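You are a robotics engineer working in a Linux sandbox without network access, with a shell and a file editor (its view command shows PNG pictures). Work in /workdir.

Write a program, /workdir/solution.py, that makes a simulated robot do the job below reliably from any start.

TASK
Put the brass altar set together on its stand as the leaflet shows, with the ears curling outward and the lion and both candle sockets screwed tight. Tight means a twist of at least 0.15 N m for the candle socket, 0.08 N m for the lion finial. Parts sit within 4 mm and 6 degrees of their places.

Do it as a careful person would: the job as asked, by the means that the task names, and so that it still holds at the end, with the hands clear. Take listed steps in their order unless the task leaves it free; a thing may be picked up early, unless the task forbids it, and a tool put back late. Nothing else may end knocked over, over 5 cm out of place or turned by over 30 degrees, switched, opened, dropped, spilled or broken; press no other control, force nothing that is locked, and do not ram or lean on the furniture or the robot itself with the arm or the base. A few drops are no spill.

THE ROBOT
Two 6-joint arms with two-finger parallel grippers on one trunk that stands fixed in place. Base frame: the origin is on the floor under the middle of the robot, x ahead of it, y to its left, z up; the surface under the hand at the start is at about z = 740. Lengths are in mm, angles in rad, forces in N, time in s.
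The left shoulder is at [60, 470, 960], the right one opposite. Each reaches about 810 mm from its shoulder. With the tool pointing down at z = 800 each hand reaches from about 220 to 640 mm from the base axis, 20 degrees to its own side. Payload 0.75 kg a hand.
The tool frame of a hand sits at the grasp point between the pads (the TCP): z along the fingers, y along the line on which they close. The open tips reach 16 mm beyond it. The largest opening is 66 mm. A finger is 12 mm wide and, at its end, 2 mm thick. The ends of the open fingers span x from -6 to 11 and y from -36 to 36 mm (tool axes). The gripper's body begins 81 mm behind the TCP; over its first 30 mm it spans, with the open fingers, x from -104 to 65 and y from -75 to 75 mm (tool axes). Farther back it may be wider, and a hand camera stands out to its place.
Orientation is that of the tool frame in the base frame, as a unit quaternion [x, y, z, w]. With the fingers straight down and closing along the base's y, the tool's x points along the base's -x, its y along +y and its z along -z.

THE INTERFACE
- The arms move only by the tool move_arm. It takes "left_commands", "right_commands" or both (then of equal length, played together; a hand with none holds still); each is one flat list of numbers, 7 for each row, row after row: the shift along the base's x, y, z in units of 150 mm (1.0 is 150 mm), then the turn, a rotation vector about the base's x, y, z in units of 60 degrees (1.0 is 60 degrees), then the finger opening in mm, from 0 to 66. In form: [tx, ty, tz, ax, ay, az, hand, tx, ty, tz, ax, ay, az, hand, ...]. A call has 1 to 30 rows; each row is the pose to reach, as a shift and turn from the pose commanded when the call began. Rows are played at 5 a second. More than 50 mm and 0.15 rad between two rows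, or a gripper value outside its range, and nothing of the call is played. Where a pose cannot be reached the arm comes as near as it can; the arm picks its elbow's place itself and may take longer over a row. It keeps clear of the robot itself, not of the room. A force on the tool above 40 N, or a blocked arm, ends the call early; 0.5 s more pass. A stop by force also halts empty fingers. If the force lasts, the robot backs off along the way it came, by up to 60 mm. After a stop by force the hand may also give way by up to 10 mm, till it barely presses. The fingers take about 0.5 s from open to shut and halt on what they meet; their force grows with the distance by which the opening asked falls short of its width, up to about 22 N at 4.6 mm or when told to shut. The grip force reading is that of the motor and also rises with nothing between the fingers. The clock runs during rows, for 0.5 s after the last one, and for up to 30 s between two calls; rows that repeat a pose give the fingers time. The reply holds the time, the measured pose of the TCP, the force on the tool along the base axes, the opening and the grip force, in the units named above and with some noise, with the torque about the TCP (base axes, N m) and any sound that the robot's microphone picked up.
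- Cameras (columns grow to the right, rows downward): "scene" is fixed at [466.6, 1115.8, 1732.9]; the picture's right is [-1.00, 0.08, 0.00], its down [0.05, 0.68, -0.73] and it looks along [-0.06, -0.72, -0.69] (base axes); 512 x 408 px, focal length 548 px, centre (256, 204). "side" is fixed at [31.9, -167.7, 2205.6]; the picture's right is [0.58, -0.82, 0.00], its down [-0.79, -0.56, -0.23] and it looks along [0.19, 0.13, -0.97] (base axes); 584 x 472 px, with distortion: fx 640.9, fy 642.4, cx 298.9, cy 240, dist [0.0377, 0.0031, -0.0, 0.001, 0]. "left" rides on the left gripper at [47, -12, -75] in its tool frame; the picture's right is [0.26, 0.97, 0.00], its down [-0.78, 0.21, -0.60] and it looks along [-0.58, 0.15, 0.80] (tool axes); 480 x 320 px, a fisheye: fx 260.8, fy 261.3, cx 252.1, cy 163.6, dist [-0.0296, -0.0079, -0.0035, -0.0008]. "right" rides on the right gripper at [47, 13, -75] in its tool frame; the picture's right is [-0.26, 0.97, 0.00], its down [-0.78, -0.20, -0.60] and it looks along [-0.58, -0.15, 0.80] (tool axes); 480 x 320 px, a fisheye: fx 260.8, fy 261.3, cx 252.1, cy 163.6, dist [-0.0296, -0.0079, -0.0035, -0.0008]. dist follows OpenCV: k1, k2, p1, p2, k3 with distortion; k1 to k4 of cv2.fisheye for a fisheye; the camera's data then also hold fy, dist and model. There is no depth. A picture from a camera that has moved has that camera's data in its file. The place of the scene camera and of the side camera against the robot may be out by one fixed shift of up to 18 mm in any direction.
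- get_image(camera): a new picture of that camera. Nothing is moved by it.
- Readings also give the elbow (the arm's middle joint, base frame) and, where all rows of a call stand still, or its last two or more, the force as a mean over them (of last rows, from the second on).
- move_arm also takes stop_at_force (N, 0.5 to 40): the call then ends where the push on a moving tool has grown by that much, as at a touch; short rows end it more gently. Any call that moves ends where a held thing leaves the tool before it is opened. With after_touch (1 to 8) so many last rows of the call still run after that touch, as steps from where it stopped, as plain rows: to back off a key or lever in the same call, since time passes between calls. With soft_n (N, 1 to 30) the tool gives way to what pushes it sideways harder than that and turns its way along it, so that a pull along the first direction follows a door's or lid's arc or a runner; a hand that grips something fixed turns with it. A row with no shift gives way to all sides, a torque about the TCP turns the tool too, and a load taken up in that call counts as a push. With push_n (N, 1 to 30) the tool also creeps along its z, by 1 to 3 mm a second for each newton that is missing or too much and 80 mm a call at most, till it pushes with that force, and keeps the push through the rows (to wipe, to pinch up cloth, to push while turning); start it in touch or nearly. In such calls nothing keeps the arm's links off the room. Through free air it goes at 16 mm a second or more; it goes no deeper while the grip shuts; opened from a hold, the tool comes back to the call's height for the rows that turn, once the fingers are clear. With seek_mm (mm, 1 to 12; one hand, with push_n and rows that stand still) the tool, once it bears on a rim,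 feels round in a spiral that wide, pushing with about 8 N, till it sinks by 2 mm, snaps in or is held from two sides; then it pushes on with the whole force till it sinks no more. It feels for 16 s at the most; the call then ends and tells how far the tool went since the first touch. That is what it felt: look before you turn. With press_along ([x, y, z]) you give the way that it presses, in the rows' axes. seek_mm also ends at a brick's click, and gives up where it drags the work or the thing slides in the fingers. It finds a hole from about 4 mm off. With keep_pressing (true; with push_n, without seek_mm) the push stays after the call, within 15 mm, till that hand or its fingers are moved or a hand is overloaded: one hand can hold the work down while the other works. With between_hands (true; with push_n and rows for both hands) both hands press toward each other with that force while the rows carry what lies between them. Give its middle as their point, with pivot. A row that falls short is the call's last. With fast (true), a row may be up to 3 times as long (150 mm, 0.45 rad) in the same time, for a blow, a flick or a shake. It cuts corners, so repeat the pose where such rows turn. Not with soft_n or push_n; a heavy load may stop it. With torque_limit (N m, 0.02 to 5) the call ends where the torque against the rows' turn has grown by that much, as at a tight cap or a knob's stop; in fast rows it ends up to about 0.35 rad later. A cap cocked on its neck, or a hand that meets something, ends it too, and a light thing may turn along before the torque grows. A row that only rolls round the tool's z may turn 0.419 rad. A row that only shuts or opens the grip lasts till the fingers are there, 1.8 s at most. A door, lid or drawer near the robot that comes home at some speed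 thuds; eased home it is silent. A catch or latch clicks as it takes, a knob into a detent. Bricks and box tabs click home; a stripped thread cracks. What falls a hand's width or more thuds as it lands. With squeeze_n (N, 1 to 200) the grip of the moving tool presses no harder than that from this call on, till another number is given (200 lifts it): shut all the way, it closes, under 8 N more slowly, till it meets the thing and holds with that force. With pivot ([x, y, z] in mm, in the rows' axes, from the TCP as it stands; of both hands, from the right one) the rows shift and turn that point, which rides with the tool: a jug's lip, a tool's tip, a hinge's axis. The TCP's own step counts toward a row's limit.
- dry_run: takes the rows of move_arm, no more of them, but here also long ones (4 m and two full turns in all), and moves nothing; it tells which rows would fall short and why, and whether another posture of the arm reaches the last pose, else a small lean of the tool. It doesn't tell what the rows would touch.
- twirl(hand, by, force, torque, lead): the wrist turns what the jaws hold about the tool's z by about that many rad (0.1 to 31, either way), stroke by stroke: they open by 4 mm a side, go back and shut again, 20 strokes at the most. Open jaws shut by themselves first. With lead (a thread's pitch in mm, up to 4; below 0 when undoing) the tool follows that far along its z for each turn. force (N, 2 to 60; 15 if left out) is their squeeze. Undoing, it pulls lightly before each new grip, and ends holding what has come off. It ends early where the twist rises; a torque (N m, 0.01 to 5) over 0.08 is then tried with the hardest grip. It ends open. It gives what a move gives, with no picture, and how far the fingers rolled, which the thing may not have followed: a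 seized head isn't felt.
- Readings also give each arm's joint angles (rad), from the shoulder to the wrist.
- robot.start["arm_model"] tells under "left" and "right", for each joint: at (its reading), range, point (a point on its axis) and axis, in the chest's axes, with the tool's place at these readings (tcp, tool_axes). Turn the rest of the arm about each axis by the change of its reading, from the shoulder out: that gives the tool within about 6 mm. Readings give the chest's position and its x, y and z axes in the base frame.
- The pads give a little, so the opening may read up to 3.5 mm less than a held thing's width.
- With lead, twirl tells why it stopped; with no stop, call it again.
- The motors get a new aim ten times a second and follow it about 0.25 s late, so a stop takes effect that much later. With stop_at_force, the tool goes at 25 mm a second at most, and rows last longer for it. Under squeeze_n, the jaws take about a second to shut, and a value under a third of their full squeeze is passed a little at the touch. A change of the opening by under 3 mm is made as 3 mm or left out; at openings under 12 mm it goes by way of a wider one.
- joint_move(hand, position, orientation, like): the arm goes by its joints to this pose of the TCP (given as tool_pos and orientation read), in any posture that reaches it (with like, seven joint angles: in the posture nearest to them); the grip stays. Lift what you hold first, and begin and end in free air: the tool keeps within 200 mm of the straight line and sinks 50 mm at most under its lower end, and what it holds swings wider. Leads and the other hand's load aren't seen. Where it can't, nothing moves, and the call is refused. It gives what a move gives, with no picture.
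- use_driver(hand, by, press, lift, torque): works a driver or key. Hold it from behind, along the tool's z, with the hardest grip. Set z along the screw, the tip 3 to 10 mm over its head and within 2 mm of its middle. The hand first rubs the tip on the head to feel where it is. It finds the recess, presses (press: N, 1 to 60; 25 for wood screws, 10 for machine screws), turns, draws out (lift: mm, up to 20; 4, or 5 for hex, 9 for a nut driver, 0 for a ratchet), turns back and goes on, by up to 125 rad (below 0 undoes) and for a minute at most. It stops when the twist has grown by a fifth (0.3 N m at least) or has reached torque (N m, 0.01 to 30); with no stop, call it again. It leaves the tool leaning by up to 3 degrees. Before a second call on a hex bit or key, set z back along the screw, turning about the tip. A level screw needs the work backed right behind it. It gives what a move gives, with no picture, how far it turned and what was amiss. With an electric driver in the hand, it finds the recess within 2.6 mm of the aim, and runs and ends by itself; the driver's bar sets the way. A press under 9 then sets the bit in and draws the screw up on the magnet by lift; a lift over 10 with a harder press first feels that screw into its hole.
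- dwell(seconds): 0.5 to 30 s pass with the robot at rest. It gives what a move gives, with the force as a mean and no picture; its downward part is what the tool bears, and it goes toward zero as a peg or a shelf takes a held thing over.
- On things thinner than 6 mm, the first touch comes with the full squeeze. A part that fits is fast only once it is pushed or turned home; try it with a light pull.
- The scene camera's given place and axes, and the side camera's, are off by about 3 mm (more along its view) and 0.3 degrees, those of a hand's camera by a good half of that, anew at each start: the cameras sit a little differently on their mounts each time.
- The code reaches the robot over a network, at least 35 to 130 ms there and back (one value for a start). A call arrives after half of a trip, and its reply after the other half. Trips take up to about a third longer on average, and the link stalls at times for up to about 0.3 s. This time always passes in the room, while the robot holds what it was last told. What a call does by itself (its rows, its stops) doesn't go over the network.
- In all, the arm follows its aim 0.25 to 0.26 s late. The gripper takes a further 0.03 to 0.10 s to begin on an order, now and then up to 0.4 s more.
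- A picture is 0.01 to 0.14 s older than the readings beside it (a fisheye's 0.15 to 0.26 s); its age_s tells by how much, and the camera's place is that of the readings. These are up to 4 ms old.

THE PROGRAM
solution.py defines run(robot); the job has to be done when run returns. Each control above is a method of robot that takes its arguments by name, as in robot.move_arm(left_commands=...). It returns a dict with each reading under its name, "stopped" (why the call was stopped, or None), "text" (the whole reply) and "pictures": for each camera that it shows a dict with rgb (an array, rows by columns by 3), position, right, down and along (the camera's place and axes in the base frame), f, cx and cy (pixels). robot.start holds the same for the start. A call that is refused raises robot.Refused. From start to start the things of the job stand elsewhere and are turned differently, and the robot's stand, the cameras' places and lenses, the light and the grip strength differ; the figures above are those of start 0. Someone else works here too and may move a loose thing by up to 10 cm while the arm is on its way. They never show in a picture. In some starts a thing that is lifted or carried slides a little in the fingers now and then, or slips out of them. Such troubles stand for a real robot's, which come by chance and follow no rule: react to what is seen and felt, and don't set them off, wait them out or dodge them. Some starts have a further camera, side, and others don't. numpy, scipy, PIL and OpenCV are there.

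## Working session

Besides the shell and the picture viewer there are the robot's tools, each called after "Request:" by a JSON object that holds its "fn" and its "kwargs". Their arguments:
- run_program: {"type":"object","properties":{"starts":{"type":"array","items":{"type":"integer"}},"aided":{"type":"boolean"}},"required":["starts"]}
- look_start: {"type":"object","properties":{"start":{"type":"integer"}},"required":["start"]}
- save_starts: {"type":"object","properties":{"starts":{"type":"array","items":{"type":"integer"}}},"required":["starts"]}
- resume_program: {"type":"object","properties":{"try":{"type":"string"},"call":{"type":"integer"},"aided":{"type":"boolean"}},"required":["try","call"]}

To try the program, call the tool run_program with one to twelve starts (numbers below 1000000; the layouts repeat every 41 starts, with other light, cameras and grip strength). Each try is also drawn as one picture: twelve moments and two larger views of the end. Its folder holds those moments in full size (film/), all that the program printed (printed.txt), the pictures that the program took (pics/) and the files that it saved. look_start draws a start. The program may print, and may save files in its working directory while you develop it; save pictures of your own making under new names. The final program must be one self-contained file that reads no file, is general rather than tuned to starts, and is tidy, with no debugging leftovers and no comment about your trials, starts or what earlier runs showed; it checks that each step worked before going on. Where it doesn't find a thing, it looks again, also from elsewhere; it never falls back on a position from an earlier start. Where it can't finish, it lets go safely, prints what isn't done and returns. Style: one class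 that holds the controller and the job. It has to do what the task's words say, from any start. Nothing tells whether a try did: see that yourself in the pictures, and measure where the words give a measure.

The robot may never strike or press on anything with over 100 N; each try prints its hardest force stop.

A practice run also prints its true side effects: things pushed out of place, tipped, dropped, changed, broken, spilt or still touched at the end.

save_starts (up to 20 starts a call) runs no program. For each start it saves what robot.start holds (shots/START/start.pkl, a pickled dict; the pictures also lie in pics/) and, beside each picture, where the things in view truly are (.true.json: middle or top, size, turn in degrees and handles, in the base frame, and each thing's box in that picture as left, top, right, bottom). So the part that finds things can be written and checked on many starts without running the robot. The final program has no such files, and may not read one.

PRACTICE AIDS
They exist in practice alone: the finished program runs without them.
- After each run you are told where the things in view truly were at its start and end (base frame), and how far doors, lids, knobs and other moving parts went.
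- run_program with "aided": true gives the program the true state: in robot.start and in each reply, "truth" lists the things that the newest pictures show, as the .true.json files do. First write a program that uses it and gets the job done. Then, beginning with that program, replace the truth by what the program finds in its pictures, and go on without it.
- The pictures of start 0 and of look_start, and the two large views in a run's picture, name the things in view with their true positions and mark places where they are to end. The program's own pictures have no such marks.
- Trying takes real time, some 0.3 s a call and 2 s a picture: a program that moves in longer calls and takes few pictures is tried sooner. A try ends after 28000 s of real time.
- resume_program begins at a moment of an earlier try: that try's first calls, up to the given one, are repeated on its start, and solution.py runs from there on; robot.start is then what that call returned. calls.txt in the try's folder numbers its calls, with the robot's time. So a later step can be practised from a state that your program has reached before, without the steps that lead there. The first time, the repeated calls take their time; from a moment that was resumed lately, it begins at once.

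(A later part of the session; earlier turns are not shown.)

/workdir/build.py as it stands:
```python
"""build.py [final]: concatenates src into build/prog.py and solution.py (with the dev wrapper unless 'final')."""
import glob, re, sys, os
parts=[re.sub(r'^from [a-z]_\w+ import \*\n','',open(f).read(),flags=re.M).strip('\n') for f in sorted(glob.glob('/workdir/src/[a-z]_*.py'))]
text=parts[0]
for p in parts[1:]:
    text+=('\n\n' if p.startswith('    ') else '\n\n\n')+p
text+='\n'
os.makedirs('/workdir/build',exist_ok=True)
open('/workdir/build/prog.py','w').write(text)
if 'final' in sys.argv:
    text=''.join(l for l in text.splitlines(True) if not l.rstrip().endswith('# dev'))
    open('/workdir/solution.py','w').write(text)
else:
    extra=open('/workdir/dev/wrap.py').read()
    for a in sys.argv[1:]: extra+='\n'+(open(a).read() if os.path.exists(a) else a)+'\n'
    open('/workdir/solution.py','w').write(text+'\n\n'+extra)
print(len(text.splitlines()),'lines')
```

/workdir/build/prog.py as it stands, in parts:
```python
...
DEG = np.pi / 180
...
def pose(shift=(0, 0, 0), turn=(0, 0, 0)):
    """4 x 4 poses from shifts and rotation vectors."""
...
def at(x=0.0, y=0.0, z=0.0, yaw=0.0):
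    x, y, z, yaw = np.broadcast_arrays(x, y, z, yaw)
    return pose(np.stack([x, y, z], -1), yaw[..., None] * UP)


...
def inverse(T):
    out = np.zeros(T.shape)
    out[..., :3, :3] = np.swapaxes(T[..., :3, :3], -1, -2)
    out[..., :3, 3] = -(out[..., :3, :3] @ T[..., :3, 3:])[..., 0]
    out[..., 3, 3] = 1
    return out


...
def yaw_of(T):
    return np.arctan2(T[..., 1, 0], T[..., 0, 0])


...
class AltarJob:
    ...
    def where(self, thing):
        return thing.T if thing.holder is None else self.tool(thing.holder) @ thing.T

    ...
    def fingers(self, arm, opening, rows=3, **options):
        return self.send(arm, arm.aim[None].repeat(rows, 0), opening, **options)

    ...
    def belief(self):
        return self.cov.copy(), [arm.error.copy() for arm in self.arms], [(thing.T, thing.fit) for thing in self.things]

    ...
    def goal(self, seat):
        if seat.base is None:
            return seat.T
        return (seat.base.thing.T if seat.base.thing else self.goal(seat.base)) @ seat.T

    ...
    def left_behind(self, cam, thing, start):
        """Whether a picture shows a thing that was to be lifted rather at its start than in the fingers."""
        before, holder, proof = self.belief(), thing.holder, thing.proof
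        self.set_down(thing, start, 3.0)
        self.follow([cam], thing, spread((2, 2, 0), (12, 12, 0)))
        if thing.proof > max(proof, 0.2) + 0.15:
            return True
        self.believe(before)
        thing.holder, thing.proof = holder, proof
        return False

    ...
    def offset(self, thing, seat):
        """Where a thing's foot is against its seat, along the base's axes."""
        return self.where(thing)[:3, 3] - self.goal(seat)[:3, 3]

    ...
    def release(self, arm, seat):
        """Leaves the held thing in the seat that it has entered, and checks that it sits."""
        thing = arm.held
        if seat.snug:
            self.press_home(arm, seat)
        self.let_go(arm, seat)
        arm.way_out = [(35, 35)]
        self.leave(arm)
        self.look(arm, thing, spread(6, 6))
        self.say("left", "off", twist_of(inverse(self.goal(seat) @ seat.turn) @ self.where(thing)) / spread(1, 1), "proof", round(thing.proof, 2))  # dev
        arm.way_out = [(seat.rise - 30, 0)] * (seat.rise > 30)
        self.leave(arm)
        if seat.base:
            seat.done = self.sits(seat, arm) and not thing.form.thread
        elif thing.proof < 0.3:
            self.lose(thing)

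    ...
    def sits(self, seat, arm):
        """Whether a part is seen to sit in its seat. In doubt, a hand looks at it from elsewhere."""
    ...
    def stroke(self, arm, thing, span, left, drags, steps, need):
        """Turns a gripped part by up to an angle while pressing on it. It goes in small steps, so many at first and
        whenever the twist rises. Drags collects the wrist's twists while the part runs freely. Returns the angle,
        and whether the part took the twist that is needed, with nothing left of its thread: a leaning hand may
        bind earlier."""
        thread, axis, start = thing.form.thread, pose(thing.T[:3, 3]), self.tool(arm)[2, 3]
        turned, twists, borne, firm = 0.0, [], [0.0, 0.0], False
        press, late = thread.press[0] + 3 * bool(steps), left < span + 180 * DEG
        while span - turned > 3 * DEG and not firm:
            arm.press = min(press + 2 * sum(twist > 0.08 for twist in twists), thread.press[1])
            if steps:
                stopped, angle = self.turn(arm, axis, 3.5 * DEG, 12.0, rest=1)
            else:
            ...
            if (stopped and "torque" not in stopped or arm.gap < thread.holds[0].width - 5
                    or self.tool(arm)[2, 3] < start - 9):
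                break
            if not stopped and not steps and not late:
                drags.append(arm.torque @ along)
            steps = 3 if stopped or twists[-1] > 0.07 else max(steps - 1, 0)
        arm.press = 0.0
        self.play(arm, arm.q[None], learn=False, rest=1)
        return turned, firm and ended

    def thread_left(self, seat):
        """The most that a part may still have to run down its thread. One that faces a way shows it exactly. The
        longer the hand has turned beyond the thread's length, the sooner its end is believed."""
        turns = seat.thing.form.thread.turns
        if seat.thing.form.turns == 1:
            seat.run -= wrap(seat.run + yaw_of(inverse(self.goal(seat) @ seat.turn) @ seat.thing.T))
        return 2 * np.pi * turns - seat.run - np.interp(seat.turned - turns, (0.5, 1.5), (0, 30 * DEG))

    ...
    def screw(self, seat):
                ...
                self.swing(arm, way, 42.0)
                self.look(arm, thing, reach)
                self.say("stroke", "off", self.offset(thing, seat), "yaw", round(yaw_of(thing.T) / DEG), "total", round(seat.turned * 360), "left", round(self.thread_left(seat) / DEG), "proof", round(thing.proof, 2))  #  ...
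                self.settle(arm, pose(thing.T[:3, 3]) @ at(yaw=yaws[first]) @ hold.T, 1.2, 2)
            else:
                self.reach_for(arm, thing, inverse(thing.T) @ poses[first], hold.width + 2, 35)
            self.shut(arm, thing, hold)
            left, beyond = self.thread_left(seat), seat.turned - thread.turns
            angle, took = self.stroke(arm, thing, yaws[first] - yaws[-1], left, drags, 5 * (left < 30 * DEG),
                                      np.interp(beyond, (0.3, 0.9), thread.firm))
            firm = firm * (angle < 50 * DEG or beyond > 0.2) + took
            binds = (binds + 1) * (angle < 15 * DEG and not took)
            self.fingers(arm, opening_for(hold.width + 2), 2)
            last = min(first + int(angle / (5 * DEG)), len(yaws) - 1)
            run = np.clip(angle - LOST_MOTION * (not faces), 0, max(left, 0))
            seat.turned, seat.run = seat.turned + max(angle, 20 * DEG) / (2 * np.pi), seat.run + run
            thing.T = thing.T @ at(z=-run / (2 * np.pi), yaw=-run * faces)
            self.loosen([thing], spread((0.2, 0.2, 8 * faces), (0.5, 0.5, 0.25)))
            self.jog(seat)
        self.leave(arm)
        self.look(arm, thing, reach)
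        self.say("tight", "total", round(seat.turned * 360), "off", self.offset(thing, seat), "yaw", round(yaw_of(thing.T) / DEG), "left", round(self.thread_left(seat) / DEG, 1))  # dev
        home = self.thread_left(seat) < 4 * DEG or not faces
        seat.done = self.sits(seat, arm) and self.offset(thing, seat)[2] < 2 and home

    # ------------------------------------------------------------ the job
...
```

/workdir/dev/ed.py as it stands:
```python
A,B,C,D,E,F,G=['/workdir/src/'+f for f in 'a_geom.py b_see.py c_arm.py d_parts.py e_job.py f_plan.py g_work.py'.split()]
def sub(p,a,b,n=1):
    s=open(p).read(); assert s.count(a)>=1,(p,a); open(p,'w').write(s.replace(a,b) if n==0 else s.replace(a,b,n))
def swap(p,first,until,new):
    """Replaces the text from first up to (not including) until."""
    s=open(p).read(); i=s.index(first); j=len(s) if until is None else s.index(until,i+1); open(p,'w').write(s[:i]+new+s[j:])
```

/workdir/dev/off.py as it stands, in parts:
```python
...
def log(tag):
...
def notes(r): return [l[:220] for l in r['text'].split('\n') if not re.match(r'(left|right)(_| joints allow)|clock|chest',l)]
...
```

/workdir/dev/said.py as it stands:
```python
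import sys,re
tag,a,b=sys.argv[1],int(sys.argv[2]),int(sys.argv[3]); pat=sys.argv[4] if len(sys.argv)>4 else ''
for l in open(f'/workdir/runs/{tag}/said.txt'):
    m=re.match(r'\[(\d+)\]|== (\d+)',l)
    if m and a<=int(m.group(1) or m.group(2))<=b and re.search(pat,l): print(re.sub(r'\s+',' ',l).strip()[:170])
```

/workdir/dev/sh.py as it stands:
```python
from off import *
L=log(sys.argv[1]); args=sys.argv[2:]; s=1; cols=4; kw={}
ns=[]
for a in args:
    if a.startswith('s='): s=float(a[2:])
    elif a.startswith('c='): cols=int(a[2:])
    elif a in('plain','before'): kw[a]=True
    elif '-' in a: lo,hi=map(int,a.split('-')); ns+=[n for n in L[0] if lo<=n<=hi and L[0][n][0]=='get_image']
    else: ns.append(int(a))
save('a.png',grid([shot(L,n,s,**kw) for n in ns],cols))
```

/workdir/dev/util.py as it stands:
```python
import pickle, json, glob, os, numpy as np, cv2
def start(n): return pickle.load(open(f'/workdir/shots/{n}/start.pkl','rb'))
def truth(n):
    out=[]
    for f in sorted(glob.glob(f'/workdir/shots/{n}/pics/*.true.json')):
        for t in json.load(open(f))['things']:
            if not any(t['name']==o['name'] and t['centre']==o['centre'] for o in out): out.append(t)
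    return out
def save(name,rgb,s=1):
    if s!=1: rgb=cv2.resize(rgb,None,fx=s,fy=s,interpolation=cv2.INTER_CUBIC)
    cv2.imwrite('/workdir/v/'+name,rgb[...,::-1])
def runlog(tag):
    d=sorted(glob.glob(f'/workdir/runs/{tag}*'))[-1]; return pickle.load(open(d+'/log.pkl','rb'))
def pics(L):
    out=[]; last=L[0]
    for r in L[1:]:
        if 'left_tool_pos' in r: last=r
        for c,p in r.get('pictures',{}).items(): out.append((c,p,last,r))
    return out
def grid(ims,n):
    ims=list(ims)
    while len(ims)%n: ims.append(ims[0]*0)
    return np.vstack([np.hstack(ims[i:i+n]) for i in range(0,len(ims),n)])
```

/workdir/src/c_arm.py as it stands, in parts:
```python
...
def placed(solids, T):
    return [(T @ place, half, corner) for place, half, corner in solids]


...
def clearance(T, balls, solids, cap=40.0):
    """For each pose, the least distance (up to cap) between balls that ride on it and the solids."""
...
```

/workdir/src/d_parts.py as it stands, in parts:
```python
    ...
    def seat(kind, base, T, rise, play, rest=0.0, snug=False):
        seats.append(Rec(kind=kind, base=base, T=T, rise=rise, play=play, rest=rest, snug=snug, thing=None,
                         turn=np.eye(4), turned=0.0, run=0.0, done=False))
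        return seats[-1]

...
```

```bash
cd /workdir/dev; export OMP_NUM_THREADS=1; python - <<'E'
from ed import *
sub(G,'''            seat.done = self.sits(seat, arm) and not thing.form.thread
''','''            seat.done = self.sits(seat, arm) and not thing.form.thread
            seat.turn = at(yaw=yaw_of(inverse(self.goal(seat)) @ thing.T))
''')
sub(G,'''        and whether the part took the twist that is needed, with nothing left of its thread: a leaning hand may
        bind earlier."""''','''        and the twist if the part took what is needed with nothing left of its thread: a leaning hand may bind
        earlier."""''')
sub(G,'''        return turned, firm and ended
''','''        return turned, max(borne[-1], np.mean(borne[-3:])) if firm and ended else 0.0
''')
sub(G,'''            angle, took = self.stroke(arm, thing, yaws[first] - yaws[-1], left, drags, 5 * (left < 30 * DEG),
                                      np.interp(beyond, (0.3, 0.9), thread.firm))
            firm = firm * (angle < 50 * DEG or beyond > 0.2) + took
            binds = (binds + 1) * (angle < 15 * DEG and not took)
''','''            angle, twist = self.stroke(arm, thing, yaws[first] - yaws[-1], left, drags, 5 * (left < 30 * DEG),
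                                       np.interp(beyond, (0.3, 0.9), thread.firm))
            firm = firm * (angle < 50 * DEG or beyond > 0.2) + (twist > 0)
            binds = (binds + 1) * (angle < 15 * DEG and not twist)
''')
sub(G,'''        home = self.thread_left(seat) < 4 * DEG or not faces
        seat.done = self.sits(seat, arm) and self.offset(thing, seat)[2] < 2 and home
''','''        home = self.thread_left(seat) < 5 * DEG or not faces
        seat.done = self.sits(seat, arm) and self.offset(thing, seat)[2] < 2 and home
        if seat.done:
            print(f"The {thing.kind} went down {seat.run / (2 * np.pi):.2f} turns and took {twist:.2f} N m.")
''')
E
cd ..; python build.py "WALL=700"
```

```text
2236 lines
```

Request:
{"fn": "run_program", "kwargs": {"starts": [83,124,165,206], "aided": true}}

```text
start 83: the program ran to its end; ended at 474 s after 238 calls; force stops 0; side effects: none; picture: runs/031_start83/film.png
truly, at the start (base frame, mm): altar stand middle [558.0, 25.0, 755.0], turned -90.0 degrees; candlestick foot middle [553.0, 356.0, 822.0], turned 122.0 degrees; brass baluster middle [783.0, 369.0, 763.0], turned 18.0 degrees; wax catcher middle [406.0, 424.0, 753.0], turned -49.0 degrees; brass sleeve middle [471.0, 193.0, 760.0], turned 179.0 degrees; altar candle middle [412.0, -246.0, 781.0], turned -98.0 degrees; candlestick foot middle [720.0, -70.0, 822.0], turned 2.0 degrees; brass baluster middle [590.0, -485.0, 763.0], turned -171.0 degrees; wax catcher middle [598.0, -294.0, 753.0], turned -83.0 degrees; brass sleeve middle [376.0, 181.0, 760.0], turned 62.0 degrees; altar candle middle [391.0, -405.0, 781.0], turned -98.0 degrees; brass incense burner middle [716.0, 132.0, 791.0], turned 19.0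 degrees; burner ear middle [404.0, -305.0, 787.0], turned -98.0 degrees; burner ear middle [397.0, -361.0, 787.0], turned -98.0 degrees; burner lid middle [710.0, -362.0, 761.0], turned 136.0 degrees; candle socket middle [427.0, 267.0, 756.0], turned -153.0 degrees
truly, at the end (base frame, mm): altar stand middle [558.0, 25.0, 755.0], turned -90.0 degrees; candlestick foot middle [553.0, 356.0, 822.0], turned 122.0 degrees; brass baluster middle [783.0, 369.0, 763.0], turned 18.0 degrees; wax catcher middle [406.0, 424.0, 753.0], turned -49.0 degrees; brass sleeve middle [471.0, 193.0, 760.0], turned 179.0 degrees; altar candle middle [413.0, -246.0, 781.0], turned -98.0 degrees; candlestick foot middle [689.0, -203.0, 822.0], turned 3.0 degrees; brass baluster middle [590.0, -485.0, 763.0], turned -171.0 degrees; wax catcher middle [598.0, -294.0, 753.0], turned -83.0 degrees; brass sleeve middle [376.0, 181.0, 760.0], turned 62.0 degrees; altar candle middle [391.0, -404.0, 781.0], turned -98.0 degrees; brass incense burner middle [559.0, 26.0, 815.0], turned -90.0 degrees; burner ear middle [560.0, 97.0, 865.0], turned 90.0 degrees; burner ear middle [559.0, -46.0, 865.0], turned -90.0 degrees; burner lid middle [560.0, 26.0, 881.0], turned 90.0 degrees; candle socket middle [427.0, 267.0, 756.0], turned -153.0 degrees
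 line 2354, in run
    job.work()
    ~~~~~~~~^^
  File "solution.py", line 2226, in work
    self.attempt(self.step)
    ~~~~~~~~~~~~^^^^^^^^^^^
  File "solution.py", line 2208, in attempt
    action()
    ~~~~~~^^
  File "solution.py", line 2184, in step
    self.mark(kind)  # dev
    ~~~~~~~~~^^^^^^
  File "solution.py", line 2296, in mark
    if time.time() - BEGUN > WALL and tag != 'end': raise TimeoutError
                                                    ^^^^^^^^^^^^^^^^^^
TimeoutError

wall 763 in calls 678

start 124: the program ran to its end; ended at 464 s after 224 calls; force stops 0; side effects: none; picture: runs/031_start124/film.png
truly, at the start (base frame, mm): altar stand middle [558.0, 25.0, 755.0], turned -90.0 degrees; candlestick foot middle [553.0, 356.0, 822.0], turned 122.0 degrees; brass baluster middle [783.0, 369.0, 763.0], turned 18.0 degrees; wax catcher middle [406.0, 424.0, 753.0], turned -49.0 degrees; brass sleeve middle [471.0, 193.0, 760.0], turned 179.0 degrees; altar candle middle [412.0, -246.0, 781.0], turned -98.0 degrees; candlestick foot middle [720.0, -70.0, 822.0], turned 2.0 degrees; brass baluster middle [590.0, -485.0, 763.0], turned -171.0 degrees; wax catcher middle [598.0, -294.0, 753.0], turned -83.0 degrees; brass sleeve middle [376.0, 181.0, 760.0], turned 62.0 degrees; altar candle middle [391.0, -405.0, 781.0], turned -98.0 degrees; brass incense burner middle [716.0, 132.0, 791.0], turned 19.0 degrees; burner ear middle [404.0, -305.0, 787.0], turned -98.0 degrees; burner ear middle [397.0, -361.0, 787.0], turned -98.0 degrees; burner lid middle [710.0, -362.0, 761.0], turned 136.0 degrees; candle socket middle [427.0, 267.0, 756.0], turned -153.0 degrees
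truly, at the end (base frame, mm): altar stand middle [558.0, 25.0, 755.0], turned -90.0 degrees; candlestick foot middle [553.0, 356.0, 822.0], turned 122.0 degrees; brass baluster middle [783.0, 369.0, 763.0], turned 18.0 degrees; wax catcher middle [406.0, 424.0, 753.0], turned -49.0 degrees; brass sleeve middle [471.0, 193.0, 760.0], turned 179.0 degrees; altar candle middle [411.0, -246.0, 781.0], turned -98.0 degrees; candlestick foot middle [670.0, -220.0, 822.0], turned 2.0 degrees; brass baluster middle [590.0, -485.0, 763.0], turned -171.0 degrees; wax catcher middle [598.0, -294.0, 753.0], turned -83.0 degrees; brass sleeve middle [376.0, 181.0, 760.0], turned 62.0 degrees; altar candle middle [390.0, -404.0, 781.0], turned -98.0 degrees; brass incense burner middle [559.0, 25.0, 815.0], turned -91.0 degrees; burner ear middle [560.0, 95.0, 865.0], turned 90.0 degrees; burner ear middle [559.0, -47.0, 865.0], turned -91.0 degrees; burner lid middle [559.0, 25.0, 881.0], turned 89.0 degrees; candle socket middle [427.0, 267.0, 756.0], turned -153.0 degrees
 line 2354, in run
    job.work()
    ~~~~~~~~^^
  File "solution.py", line 2226, in work
    self.attempt(self.step)
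    ~~~~~~~~~~~~^^^^^^^^^^^
  File "solution.py", line 2208, in attempt
    action()
    ~~~~~~^^
  File "solution.py", line 2184, in step
    self.mark(kind)  # dev
    ~~~~~~~~~^^^^^^
  File "solution.py", line 2296, in mark
    if time.time() - BEGUN > WALL and tag != 'end': raise TimeoutError
                                                    ^^^^^^^^^^^^^^^^^^
TimeoutError

wall 721 in calls 636

start 165: the program ran to its end; ended at 479 s after 217 calls; force stops 0; side effects: none; picture: runs/031_start165/film.png
truly, at the start (base frame, mm): altar stand middle [558.0, 25.0, 755.0], turned -90.0 degrees; candlestick foot middle [553.0, 356.0, 822.0], turned 122.0 degrees; brass baluster middle [783.0, 369.0, 763.0], turned 18.0 degrees; wax catcher middle [406.0, 424.0, 753.0], turned -49.0 degrees; brass sleeve middle [471.0, 193.0, 760.0], turned 179.0 degrees; altar candle middle [412.0, -246.0, 781.0], turned -98.0 degrees; candlestick foot middle [720.0, -70.0, 822.0], turned 2.0 degrees; brass baluster middle [590.0, -485.0, 763.0], turned -171.0 degrees; wax catcher middle [598.0, -294.0, 753.0], turned -83.0 degrees; brass sleeve middle [376.0, 181.0, 760.0], turned 62.0 degrees; altar candle middle [391.0, -405.0, 781.0], turned -98.0 degrees; brass incense burner middle [716.0, 132.0, 791.0], turned 19.0 degrees; burner ear middle [404.0, -305.0, 787.0], turned -98.0 degrees; burner ear middle [397.0, -361.0, 787.0], turned -98.0 degrees; burner lid middle [710.0, -362.0, 761.0], turned 136.0 degrees; candle socket middle [427.0, 267.0, 756.0], turned -153.0 degrees
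truly, at the end (base frame, mm): altar stand middle [558.0, 25.0, 755.0], turned -90.0 degrees; candlestick foot middle [553.0, 356.0, 822.0], turned 122.0 degrees; brass baluster middle [783.0, 369.0, 763.0], turned 18.0 degrees; wax catcher middle [406.0, 424.0, 753.0], turned -49.0 degrees; brass sleeve middle [471.0, 193.0, 760.0], turned 179.0 degrees; altar candle middle [412.0, -246.0, 781.0], turned -98.0 degrees; candlestick foot middle [658.0, -198.0, 822.0], turned -5.0 degrees; brass baluster middle [590.0, -485.0, 763.0], turned -171.0 degrees; wax catcher middle [598.0, -294.0, 753.0], turned -83.0 degrees; brass sleeve middle [376.0, 181.0, 760.0], turned 62.0 degrees; altar candle middle [390.0, -405.0, 781.0], turned -98.0 degrees; brass incense burner middle [559.0, 26.0, 815.0], turned -90.0 degrees; burner ear middle [559.0, 96.0, 865.0], turned 90.0 degrees; burner ear middle [559.0, -46.0, 865.0], turned -90.0 degrees; burner lid middle [559.0, 25.0, 881.0], turned 88.0 degrees; candle socket middle [427.0, 267.0, 756.0], turned -153.0 degrees
Setback: the burner is no longer where it was.
 line 2354, in run
    job.work()
    ~~~~~~~~^^
  File "solution.py", line 2226, in work
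    self.attempt(self.step)
    ~~~~~~~~~~~~^^^^^^^^^^^
  File "solution.py", line 2208, in attempt
    action()
    ~~~~~~^^
  File "solution.py", line 2184, in step
    self.mark(kind)  # dev
    ~~~~~~~~~^^^^^^
  File "solution.py", line 2296, in mark
    if time.time() - BEGUN > WALL and tag != 'end': raise TimeoutError
                                                    ^^^^^^^^^^^^^^^^^^
TimeoutError

wall 728 in calls 643

start 206: the program ran to its end; ended at 466 s after 219 calls; force stops 0; side effects: none; picture: runs/031_start206/film.png
truly, at the start (base frame, mm): altar stand middle [558.0, 25.0, 755.0], turned -90.0 degrees; candlestick foot middle [553.0, 356.0, 822.0], turned 122.0 degrees; brass baluster middle [783.0, 369.0, 763.0], turned 18.0 degrees; wax catcher middle [406.0, 424.0, 753.0], turned -49.0 degrees; brass sleeve middle [471.0, 193.0, 760.0], turned 179.0 degrees; altar candle middle [412.0, -246.0, 781.0], turned -98.0 degrees; candlestick foot middle [720.0, -70.0, 822.0], turned 2.0 degrees; brass baluster middle [590.0, -485.0, 763.0], turned -171.0 degrees; wax catcher middle [598.0, -294.0, 753.0], turned -83.0 degrees; brass sleeve middle [376.0, 181.0, 760.0], turned 62.0 degrees; altar candle middle [391.0, -405.0, 781.0], turned -98.0 degrees; brass incense burner middle [716.0, 132.0, 791.0], turned 19.0 degrees; burner ear middle [404.0, -305.0, 787.0], turned -98.0 degrees; burner ear middle [397.0, -361.0, 787.0], turned -98.0 degrees; burner lid middle [710.0, -362.0, 761.0], turned 136.0 degrees; candle socket middle [427.0, 267.0, 756.0], turned -153.0 degrees
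truly, at the end (base frame, mm): altar stand middle [558.0, 25.0, 755.0], turned -90.0 degrees; candlestick foot middle [553.0, 356.0, 822.0], turned 122.0 degrees; brass baluster middle [783.0, 369.0, 763.0], turned 18.0 degrees; wax catcher middle [406.0, 424.0, 753.0], turned -49.0 degrees; brass sleeve middle [471.0, 193.0, 760.0], turned 179.0 degrees; altar candle middle [413.0, -247.0, 781.0], turned -98.0 degrees; candlestick foot middle [665.0, -174.0, 822.0], turned 0.0 degrees; brass baluster middle [590.0, -485.0, 763.0], turned -171.0 degrees; wax catcher middle [598.0, -294.0, 753.0], turned -83.0 degrees; brass sleeve middle [376.0, 181.0, 760.0], turned 62.0 degrees; altar candle middle [391.0, -405.0, 781.0], turned -98.0 degrees; brass incense burner middle [559.0, 25.0, 815.0], turned -90.0 degrees; burner ear middle [560.0, 96.0, 865.0], turned 90.0 degrees; burner ear middle [559.0, -47.0, 865.0], turned -90.0 degrees; burner lid middle [560.0, 24.0, 881.0], turned 88.0 degrees; candle socket middle [427.0, 267.0, 756.0], turned -153.0 degrees
Setback: the ear slid through the fingers.
 line 2354, in run
    job.work()
    ~~~~~~~~^^
  File "solution.py", line 2226, in work
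    self.attempt(self.step)
    ~~~~~~~~~~~~^^^^^^^^^^^
  File "solution.py", line 2208, in attempt
    action()
    ~~~~~~^^
  File "solution.py", line 2184, in step
    self.mark(kind)  # dev
    ~~~~~~~~~^^^^^^
  File "solution.py", line 2296, in mark
    if time.time() - BEGUN > WALL and tag != 'end': raise TimeoutError
                                                    ^^^^^^^^^^^^^^^^^^
TimeoutError

wall 722 in calls 637
```

```bash
cd /workdir/dev; export OMP_NUM_THREADS=1; for s in 83 124 165 206; do echo "--- $s"; python said.py 031_start$s 0 130 'leg|slid|dragg|gap|SETB|lost|found|near burner' | cut -c1-150 | head -32; done
```

```text
--- 83
[38] leg foot right cost 6.58 pitch 68.0 width 6 slide
[45] gap 5.5 of 6 moved [-0.23 -1.99 0.77]
[46] slid [-0.24 0.38 0.13 -1.44 0.56 -0.43] F [ 8.27 2.43 -4.4 ] gap 5.5
[50] dragged 0.66 [ 0.09 0.07 0.16 -0.95 1.12 0.02]
[50] leg burner left cost 9.43 pitch 45.0 width 16 slide
[53] near burner 0.46 0.54 moved [-0.02 0.03 -0.31 0.71 0.64 0.02]
[57] gap 16.0 of 16 moved [-3.32 5.48 3.5 ]
[58] slid [ 0.01 0.04 -0.8 -4.5 -3.22 1.94] F [ 6.78 -5.29 -6. ] gap 16.0
[62] dragged 0.31 [ 0.05 0.12 -9.37 1.25 -12.46 0.03]
[62] leg burner left cost 4.36 pitch 45.0 width 56
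[64] near burner 0.77 0.86 moved [-0. 0.02 -3.77 -0.87 -1.64 0. ]
[69] gap 56.0 of 56 moved [-1.61 -0.07 -0.98]
[71] held 0.63 in hand [-0.42 -0.45 -0.2 -0.16 -0.72 -2.32] gap 56.0
[87] leg ear right cost 1.24 pitch 45.0 width 7.5
[94] gap 7.0 of 7.5 moved [ 0.09 0.11 -0.01]
[96] held 0.37 in hand [-1.15 -0.84 -0.68 -0.22 -1.14 0.19] gap 7.0
--- 124
[38] leg foot right cost 6.54 pitch 68.0 width 6 slide
[46] gap 5.5 of 6 moved [-0.07 -0.2 -0.24]
[48] slid [-0.24 0.06 0.13 -1.54 -0.27 -0.78] F [ 7.82 2.03 -1.64] gap 5.5
[52] dragged 0.62 [ 0.08 0. 0.32 -3.07 1.09 0.01]
[52] leg burner left cost 9.94 pitch 45.0 width 16 slide
[55] near burner 0.42 0.53 moved [-0.01 0.02 -0.04 0.65 0.2 0.03]
[60] gap 15.8 of 16 moved [-2.63 5.31 2.12]
[61] slid [-0.02 0.16 -0.5 -2.96 -3.44 0.36] F [ 6.43 -4.18 -0.41] gap 15.8
[65] dragged 0.26 [ 0.08 0.11 -7.59 1.17 -8.36 0.05]
[65] leg burner left cost 6.15 pitch 30.0 width 56 slide
[67] near burner 0.74 0.86 moved [ 0. 0. -4.06 0.29 -1.44 0.02]
[73] gap 55.9 of 56 moved [-2.5 -0.27 -3.86]
[74] slid [ 0.04 0.35 -0.13 -2.84 -2.02 -0.63] F [ 8.22 -1.75 -6.52] gap 55.9
[78] dragged 0.77 [-0.09 -0.03 -0.61 -1.9 -2.13 0.01]
[78] leg burner left cost 2.67 pitch 45.0 width 56
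[80] near burner 0.75 0.85 moved [-0.01 -0.01 -0.11 -0.01 -0.1 0. ]
[84] gap 56.3 of 56 moved [-1.73 0.13 -0.28]
[86] held 0.64 in hand [-0.09 -0.24 -0.13 0.02 0.07 -1.92] gap 56.1
[102] leg ear right cost 1.28 pitch 45.0 width 7.5
[109] gap 7.0 of 7.5 moved [0. 0.2 0.38]
[111] held 0.43 in hand [-1.41 -0.48 -0.36 0.2 -1.19 0.13] gap 7.0
[128] leg ear right cost 5.82 pitch 15.0 width 7.5 swap
--- 165
[38] leg foot right cost 6.72 pitch 68.0 width 6 slide
[44] gap 5.4 of 6 moved [ 1.49 -0.84 0.15]
[46] slid [ 0. 0.32 0.04 -0.82 0.11 -0.3 ] F [ 7.55 2.62 -6.35] gap 5.4
[50] dragged 0.65 [ 0.12 0.01 0.01 -2.77 0.75 0.01]
[50] leg burner left cost 9.12 pitch 45.0 width 16 slide
[53] near burner -0.04 -0.02 moved [ 0. 0. 0.12 -0.07 -0.06 -0. ]
[53] lost burner [720.54 131.72 740.07]
[53] SETBACK the burner is no longer where it was
[60] found burner [746.5 211.69 740. ] lean 0
[60] leg burner left cost 7.02 pitch 45.0 width 16 slide
[62] near burner 0.44 0.54 moved [ 0.02 0.01 -0.14 0.22 -0.38 0.03]
[67] gap 15.9 of 16 moved [-0.41 -0.26 -0.28]
[68] slid [-0.15 0.41 0.01 -2.66 -1.7 0.31] F [ 7.16 -3.76 -0.97] gap 15.9
[72] dragged 0.5 [ 0.02 0.07 -0.73 -2.78 -1.39 0.11]
[72] leg burner left cost 2.94 pitch 45.0 width 56
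[74] near burner 0.73 0.85 moved [-0.02 -0.01 0.33 -0.42 -0.04 0.01]
[77] gap 55.8 of 56 moved [-3.25 -0.97 -0.43]
[79] held 0.57 in hand [-0.26 0.29 -0.33 -0.71 -0.27 -2.03] gap 55.8
[95] leg ear right cost 1.27 pitch 45.0 width 7.5
[102] gap 6.9 of 7.5 moved [0.33 0.63 0.26]
[104] held 0.33 in hand [-1.26 1.02 -0.63 -1.67 -1.12 0.02] gap 6.9
[120] leg ear right cost 5.74 pitch 30.0 width 7.5 swap
[128] gap 7.2 of 7.5 moved [-0.02 0.04 -0.12]
[130] held 0.51 in hand [0.34 0.28 1.03 0.02 0.14 0.69] gap 7.2
--- 206
[38] leg foot right cost 6.72 pitch 68.0 width 6 slide
[46] gap 5.3 of 6 moved [ 0.06 -0.4 0.02]
[47] slid [-0.21 0.28 0.31 -2.03 1.27 0.1 ] F [ 8.03 2.71 -5.63] gap 5.3
[51] dragged 0.62 [ 0.1 0.04 0.17 -2.76 2.46 0.01]
[51] leg burner left cost 8.62 pitch 45.0 width 16 slide
[54] near burner 0.44 0.53 moved [-0.01 0.02 -0.34 0.25 0.85 0.01]
[58] gap 16.0 of 16 moved [-3.25 5.99 2.67]
[59] slid [ 0.28 0.08 -0.52 -3.01 -3.61 0.5 ] F [ 6.85 -4.74 -6.64] gap 16.0
[63] dragged 0.3 [ 0.08 0.12 -9.02 1.9 -11.37 -0.02]
[63] leg burner left cost 3.97 pitch 45.0 width 56
[65] near burner 0.71 0.79 moved [ 0.01 -0.01 -3.47 -0.03 -1.24 0.04]
[69] gap 56.2 of 56 moved [-3.05 -0.39 -0.22]
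[71] held 0.55 in hand [-0.36 -0.45 -0.43 -0.47 -0.54 -1.82] gap 56.0
[86] leg ear right cost 1.25 pitch 45.0 width 7.5
[94] gap 7.0 of 7.5 moved [ 0.14 0.6 -0.3 ]
[96] held 0.4 in hand [-0.72 -0.4 0.24 0.21 -0.68 -0.74] gap 7.0
[96] SETBACK the ear slid through the fingers
[98] leg ear right cost 1.79 pitch 45.0 width 7.5
[106] gap 7.2 of 7.5 moved [-0.32 0.01 0.17]
[108] held 0.5 in hand [ 0.28 1.96 -0.51 -1.64 0.51 -0.39] gap 7.2
[124] leg ear right cost 6.1 pitch 15.0 width 7.5 swap
```

```bash
cd /workdir/dev; export OMP_NUM_THREADS=1; python said.py 031_start206 86 112 | cut -c1-170; python - <<'E'
from off import *
calls,_=log('031_start206')
for n in range(88,110):
    r=calls[n][2]
    print(n,calls[n][0],r['right_tool_pos'],r['right_finger_gap'],[(x['centre']) for x in r.get('truth',[]) if x['name']=='burner ear'], [l[:80] for l in notes(r) if 'heard' in l or 'stopped' in l])
E
python sh.py 031_start206 89-108 s=1 c=3
```

```text
[86] left off [-0.1 0.01 0.08 0.43 1.03 0.33] proof 0.72
== 86 t=196 cpu=37 ear
[86] leg ear right cost 1.25 pitch 45.0 width 7.5
[89] near ear 0.43 0.48 moved [-0.06 -0. -0.08 -0.21 0.29 -0. ]
[91] at 0.41 off [-0.05 -0.34 -0.18 -1. -0.24 -1.54]
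[94] gap 7.0 of 7.5 moved [ 0.14 0.6 -0.3 ]
[96] held 0.4 in hand [-0.72 -0.4 0.24 0.21 -0.68 -0.74] gap 7.0
[96] SETBACK the ear slid through the fingers
== 98 t=220 cpu=38 ear
[98] leg ear right cost 1.79 pitch 45.0 width 7.5
[101] near ear 0.65 0.65 moved [ 0.02 0. -3.7 0.4 0.11 -0.01]
[104] at 0.16 off [-0. 0.06 -0.13 0.77 -0.62 -0.17]
[106] gap 7.2 of 7.5 moved [-0.32 0.01 0.17]
[108] held 0.5 in hand [ 0.28 1.96 -0.51 -1.64 0.51 -0.39] gap 7.2
88 move_arm [412.3, -394.3, 875.2] 23.9 [[404.0, -305.0, 787.0], [397.0, -361.0, 787.0]] []Traceback (most recent call last):
  File "<stdin>", line 5, in <module>
KeyError: 'right_tool_pos'
```

```bash
cd /workdir/dev; export OMP_NUM_THREADS=1; python - <<'E'
from off import *
calls,_=log('031_start206')
for n in range(88,110):
    r=calls[n][2]
    print(n,calls[n][0],r.get('right_tool_pos'),r.get('right_finger_gap'),[(x['centre']) for x in r.get('truth',[]) if x['name']=='burner ear'], [l[:80] for l in notes(r) if 'heard' in l or 'stopped' in l])
E
python sh.py 031_start206 89-108 s=1 c=3
```

```text
88 move_arm [412.3, -394.3, 875.2] 23.9 [[404.0, -305.0, 787.0], [397.0, -361.0, 787.0]] []
89 get_image None None [[404.0, -305.0, 787.0], [397.0, -361.0, 787.0]] []
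90 move_arm [415.9, -372.8, 813.4] 23.9 [[404.0, -305.0, 787.0], [397.0, -361.0, 787.0]] []
91 get_image None None [[404.0, -305.0, 787.0], [397.0, -361.0, 787.0]] []
92 move_arm [416.9, -371.2, 812.9] 23.9 [[404.0, -305.0, 787.0], [397.0, -361.0, 787.0]] []
93 move_arm [417.0, -371.3, 813.3] 23.9 [[404.0, -305.0, 787.0], [397.0, -361.0, 787.0]] []
94 move_arm [417.4, -371.5, 813.6] 7.0 [[404.0, -305.0, 787.0], [397.0, -361.0, 787.0]] []
95 move_arm [415.1, -369.5, 848.6] 7.0 [[404.0, -305.0, 787.0], [396.0, -360.0, 821.0]] []
96 get_image None None [[404.0, -305.0, 787.0], [396.0, -360.0, 821.0]] []
97 move_arm [415.9, -369.7, 850.6] 23.9 [[404.0, -305.0, 787.0], [397.0, -362.0, 787.0]] []
98 move_arm [410.3, -392.7, 912.2] 23.9 [[404.0, -305.0, 787.0], [397.0, -362.0, 787.0]] []
99 move_arm [413.6, -390.9, 893.2] 23.9 [[404.0, -305.0, 787.0], [397.0, -362.0, 787.0]] []
100 move_arm [413.7, -390.9, 893.3] 23.9 [[404.0, -305.0, 787.0], [397.0, -362.0, 787.0]] []
101 get_image None None [[404.0, -305.0, 787.0], [397.0, -362.0, 787.0]] []
102 move_arm [412.4, -392.0, 892.3] 23.9 [[404.0, -305.0, 787.0], [397.0, -362.0, 787.0]] []
103 move_arm [417.2, -369.4, 832.0] 23.9 [[404.0, -305.0, 787.0], [397.0, -362.0, 787.0]] []
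104 get_image None None [[404.0, -305.0, 787.0], [397.0, -362.0, 787.0]] []
105 move_arm [416.8, -369.3, 831.7] 23.9 [[404.0, -305.0, 787.0], [397.0, -362.0, 787.0]] []
106 move_arm [416.8, -369.2, 831.9] 7.2 [[404.0, -305.0, 787.0], [397.0, -362.0, 787.0]] []
107 move_arm [415.0, -368.2, 867.6] 7.2 [[404.0, -305.0, 787.0], [396.0, -362.0, 822.0]] []
108 get_image None None [[404.0, -305.0, 787.0], [396.0, -362.0, 822.0]] []
109 move_arm [566.8, -56.1, 951.6] 7.2 [[404.0, -305.0, 787.0], [559.0, -48.0, 903.0]] []
```

```bash
cd /workdir; grep -B2 "slid through" runs/*/said.txt | cut -c1-170; echo; for k in burner ear lid lion foot baluster catcher sleeve socket candle; do echo -n "$k: "; cat runs/030*/said.txt runs/031*/said.txt runs/026*/said.txt | awk -v k=$k '/ leg /{kind=$3} / held /{if(kind==k) print $3}' | sort -n | awk '{a[NR]=$1} END{print NR, a[1],a[2],a[3],a[int(NR/4)],a[int(NR/2)]}'; done; grep -n "def support" -A22 src/b_see.py; grep -n "def clearance" -A16 src/a_geom.py
```

```text
runs/031_start206/said.txt-[94] gap 7.0 of 7.5 moved [ 0.14  0.6  -0.3 ]
runs/031_start206/said.txt-[96] held 0.4 in hand [-0.72 -0.4   0.24  0.21 -0.68 -0.74] gap 7.0
runs/031_start206/said.txt:[96] SETBACK the ear slid through the fingers

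burner: 27 0.46 0.47 0.47 0.57 0.62
ear: 55 0.33 0.37 0.37 0.49 0.57
lid: 31 stopped 0.35 0.36 0.48 0.78
lion: 52 -0.04 -0.03 stopped 0.31 0.38
foot: 41 0.09 0.49 0.52 0.56 0.6
baluster: 42 0.85 0.92 1.01 1.05 1.13
catcher: 41 0.4 0.45 0.47 0.74 0.93
sleeve: 47 stopped stopped stopped 0.74 0.86
socket: 47 stopped stopped stopped 0.77 0.88
candle: 42 0.52 0.58 0.59 0.76 0.92
122:def support(cam, shape, T):
123-    """How well a picture bears out a mesh at a pose: the mean log odds, against chance, that it has its edges there."""
124-    e = visible_edges(cam, [(shape, inverse(cam.T) @ T)] + cam.bodies, [0], 2.0)
125-    if e is None:
126-        return 0.0
127-    find_edges(cam, e, 8, 0.3)
128-    near = (e.scores * np.exp(-0.5 * (e.offsets / 0.9) ** 2)).max(1)
129-    return np.log((near + 0.08) / (0.14 * e.scores.sum(1) + 0.08)).sum() / max(len(near), 30)
130-
131-
132-def contrast(cam, e, poses, gap):
133-    """For poses of a body in the camera's frame: the sum over its outline of its stuff inside less its stuff
134-    outside, and how many points of the outline are open to view."""
135-    inside, outside = (project(cam, carry(poses, e.x + e.normal * side)) for side in (-(min(gap, 3.0) + gap) / 2, gap))
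136-    seen = open_at(cam, inside) & (sample(cam.valid, outside) == 255)
137-    return ((stuff_at(cam, e.inner, inside) - stuff_at(cam, e.inner, outside)) * seen).sum(-1), seen.sum(-1)
138-
139-
140-def best_pose(cams, shape, T, frame, reach, rng, rounds=4, tries=250):
141-    """The pose of a mesh, within a reach of twists in a frame, whose outline suits the pictures best; its score."""
142-    score = 0.0
143-    for k in range(rounds):
144-        twists = rng.uniform(-1, 1, (tries, 6)) * reach * 0.45 ** k
```

View /workdir/v/a.png

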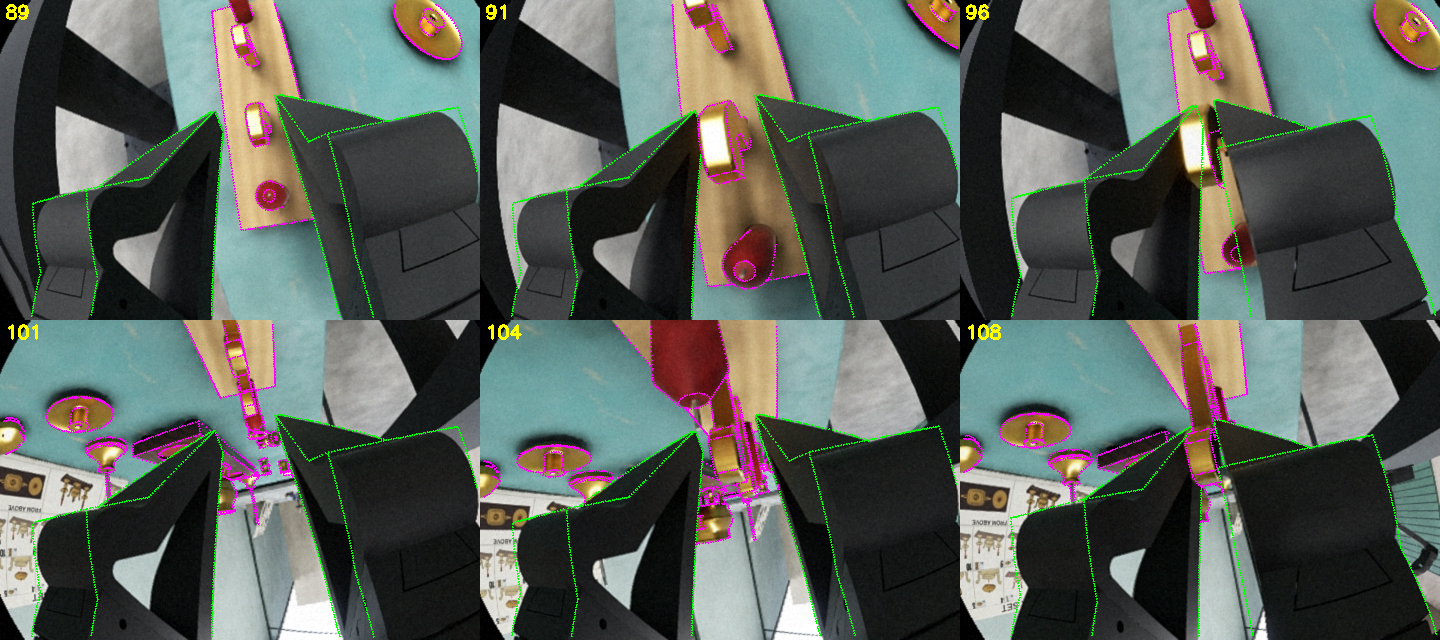

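```bash
cd /workdir/dev; export OMP_NUM_THREADS=1; grep -n "def clearance" -A16 ../src/c_arm.py ../src/b_see.py; python - <<'E'
from ed import *
sub(G,'''        """Whether a picture shows a thing that was to be lifted rather at its start than in the fingers."""
        before, holder, proof = self.belief(), thing.holder, thing.proof
''','''        """Whether a picture shows a thing that was to be lifted rather at its start, with the fingers higher up on
        it."""
        before, holder, proof = self.belief(), thing.holder, thing.proof
        if clearance(self.where(thing) @ pose(holder.hold.point), np.zeros((1, 4)), placed(thing.form.solids, start)) > 1:
            return False
''')
E
awk 'length>120{print FILENAME": "FNR": "length}' ../src/*.py | head -40 | grep -v xxxx | while read l; do f=$(echo $l | cut -d: -f1); n=$(echo $l | cut -d: -f2); sed -n "${n}p" $f | grep -v '# dev' ; done
```

```text
../src/c_arm.py:125:def clearance(T, balls, solids, cap=40.0):
../src/c_arm.py-126-    """For each pose, the least distance (up to cap) between balls that ride on it and the solids."""
../src/c_arm.py-127-    shape, T = T.shape[:-2], T.reshape(-1, 4, 4)
../src/c_arm.py-128-    least = np.full(len(T), cap)
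../src/c_arm.py-129-    middle = (balls[:, :3].min(0) + balls[:, :3].max(0)) / 2
../src/c_arm.py-130-    radius = (length(balls[:, :3] - middle) + balls[:, 3]).max()
../src/c_arm.py-131-    centres = T[:, :3, :3] @ middle + T[:, :3, 3]
../src/c_arm.py-132-    for place, half, corner in solids:
../src/c_arm.py-133-        back = inverse(place)
../src/c_arm.py-134-        near = np.flatnonzero(length(np.maximum(abs(carry(back, centres)) - half, 0)) < radius + least)
../src/c_arm.py-135-        if len(near):
../src/c_arm.py-136-            x, y, z = np.moveaxis(abs((back @ T[near])[:, :3] @ np.c_[balls[:, :3], np.ones(len(balls))].T), 1, 0)
../src/c_arm.py-137-            x, y, z = x - (half[0] - corner), y - (half[1] - corner), z - half[2]
../src/c_arm.py-138-            flat = np.hypot(np.maximum(x, 0), np.maximum(y, 0)) + np.minimum(np.maximum(x, y), 0) - corner
../src/c_arm.py-139-            far = np.hypot(np.maximum(flat, 0), np.maximum(z, 0)) + np.minimum(np.maximum(flat, z), 0)
../src/c_arm.py-140-            least[near] = np.minimum(least[near], (far - balls[:, 3]).min(1))
../src/c_arm.py-141-    return least.reshape(shape)
        if clearance(self.where(thing) @ pose(holder.hold.point), np.zeros((1, 4)), placed(thing.form.solids, start)) > 1:
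```

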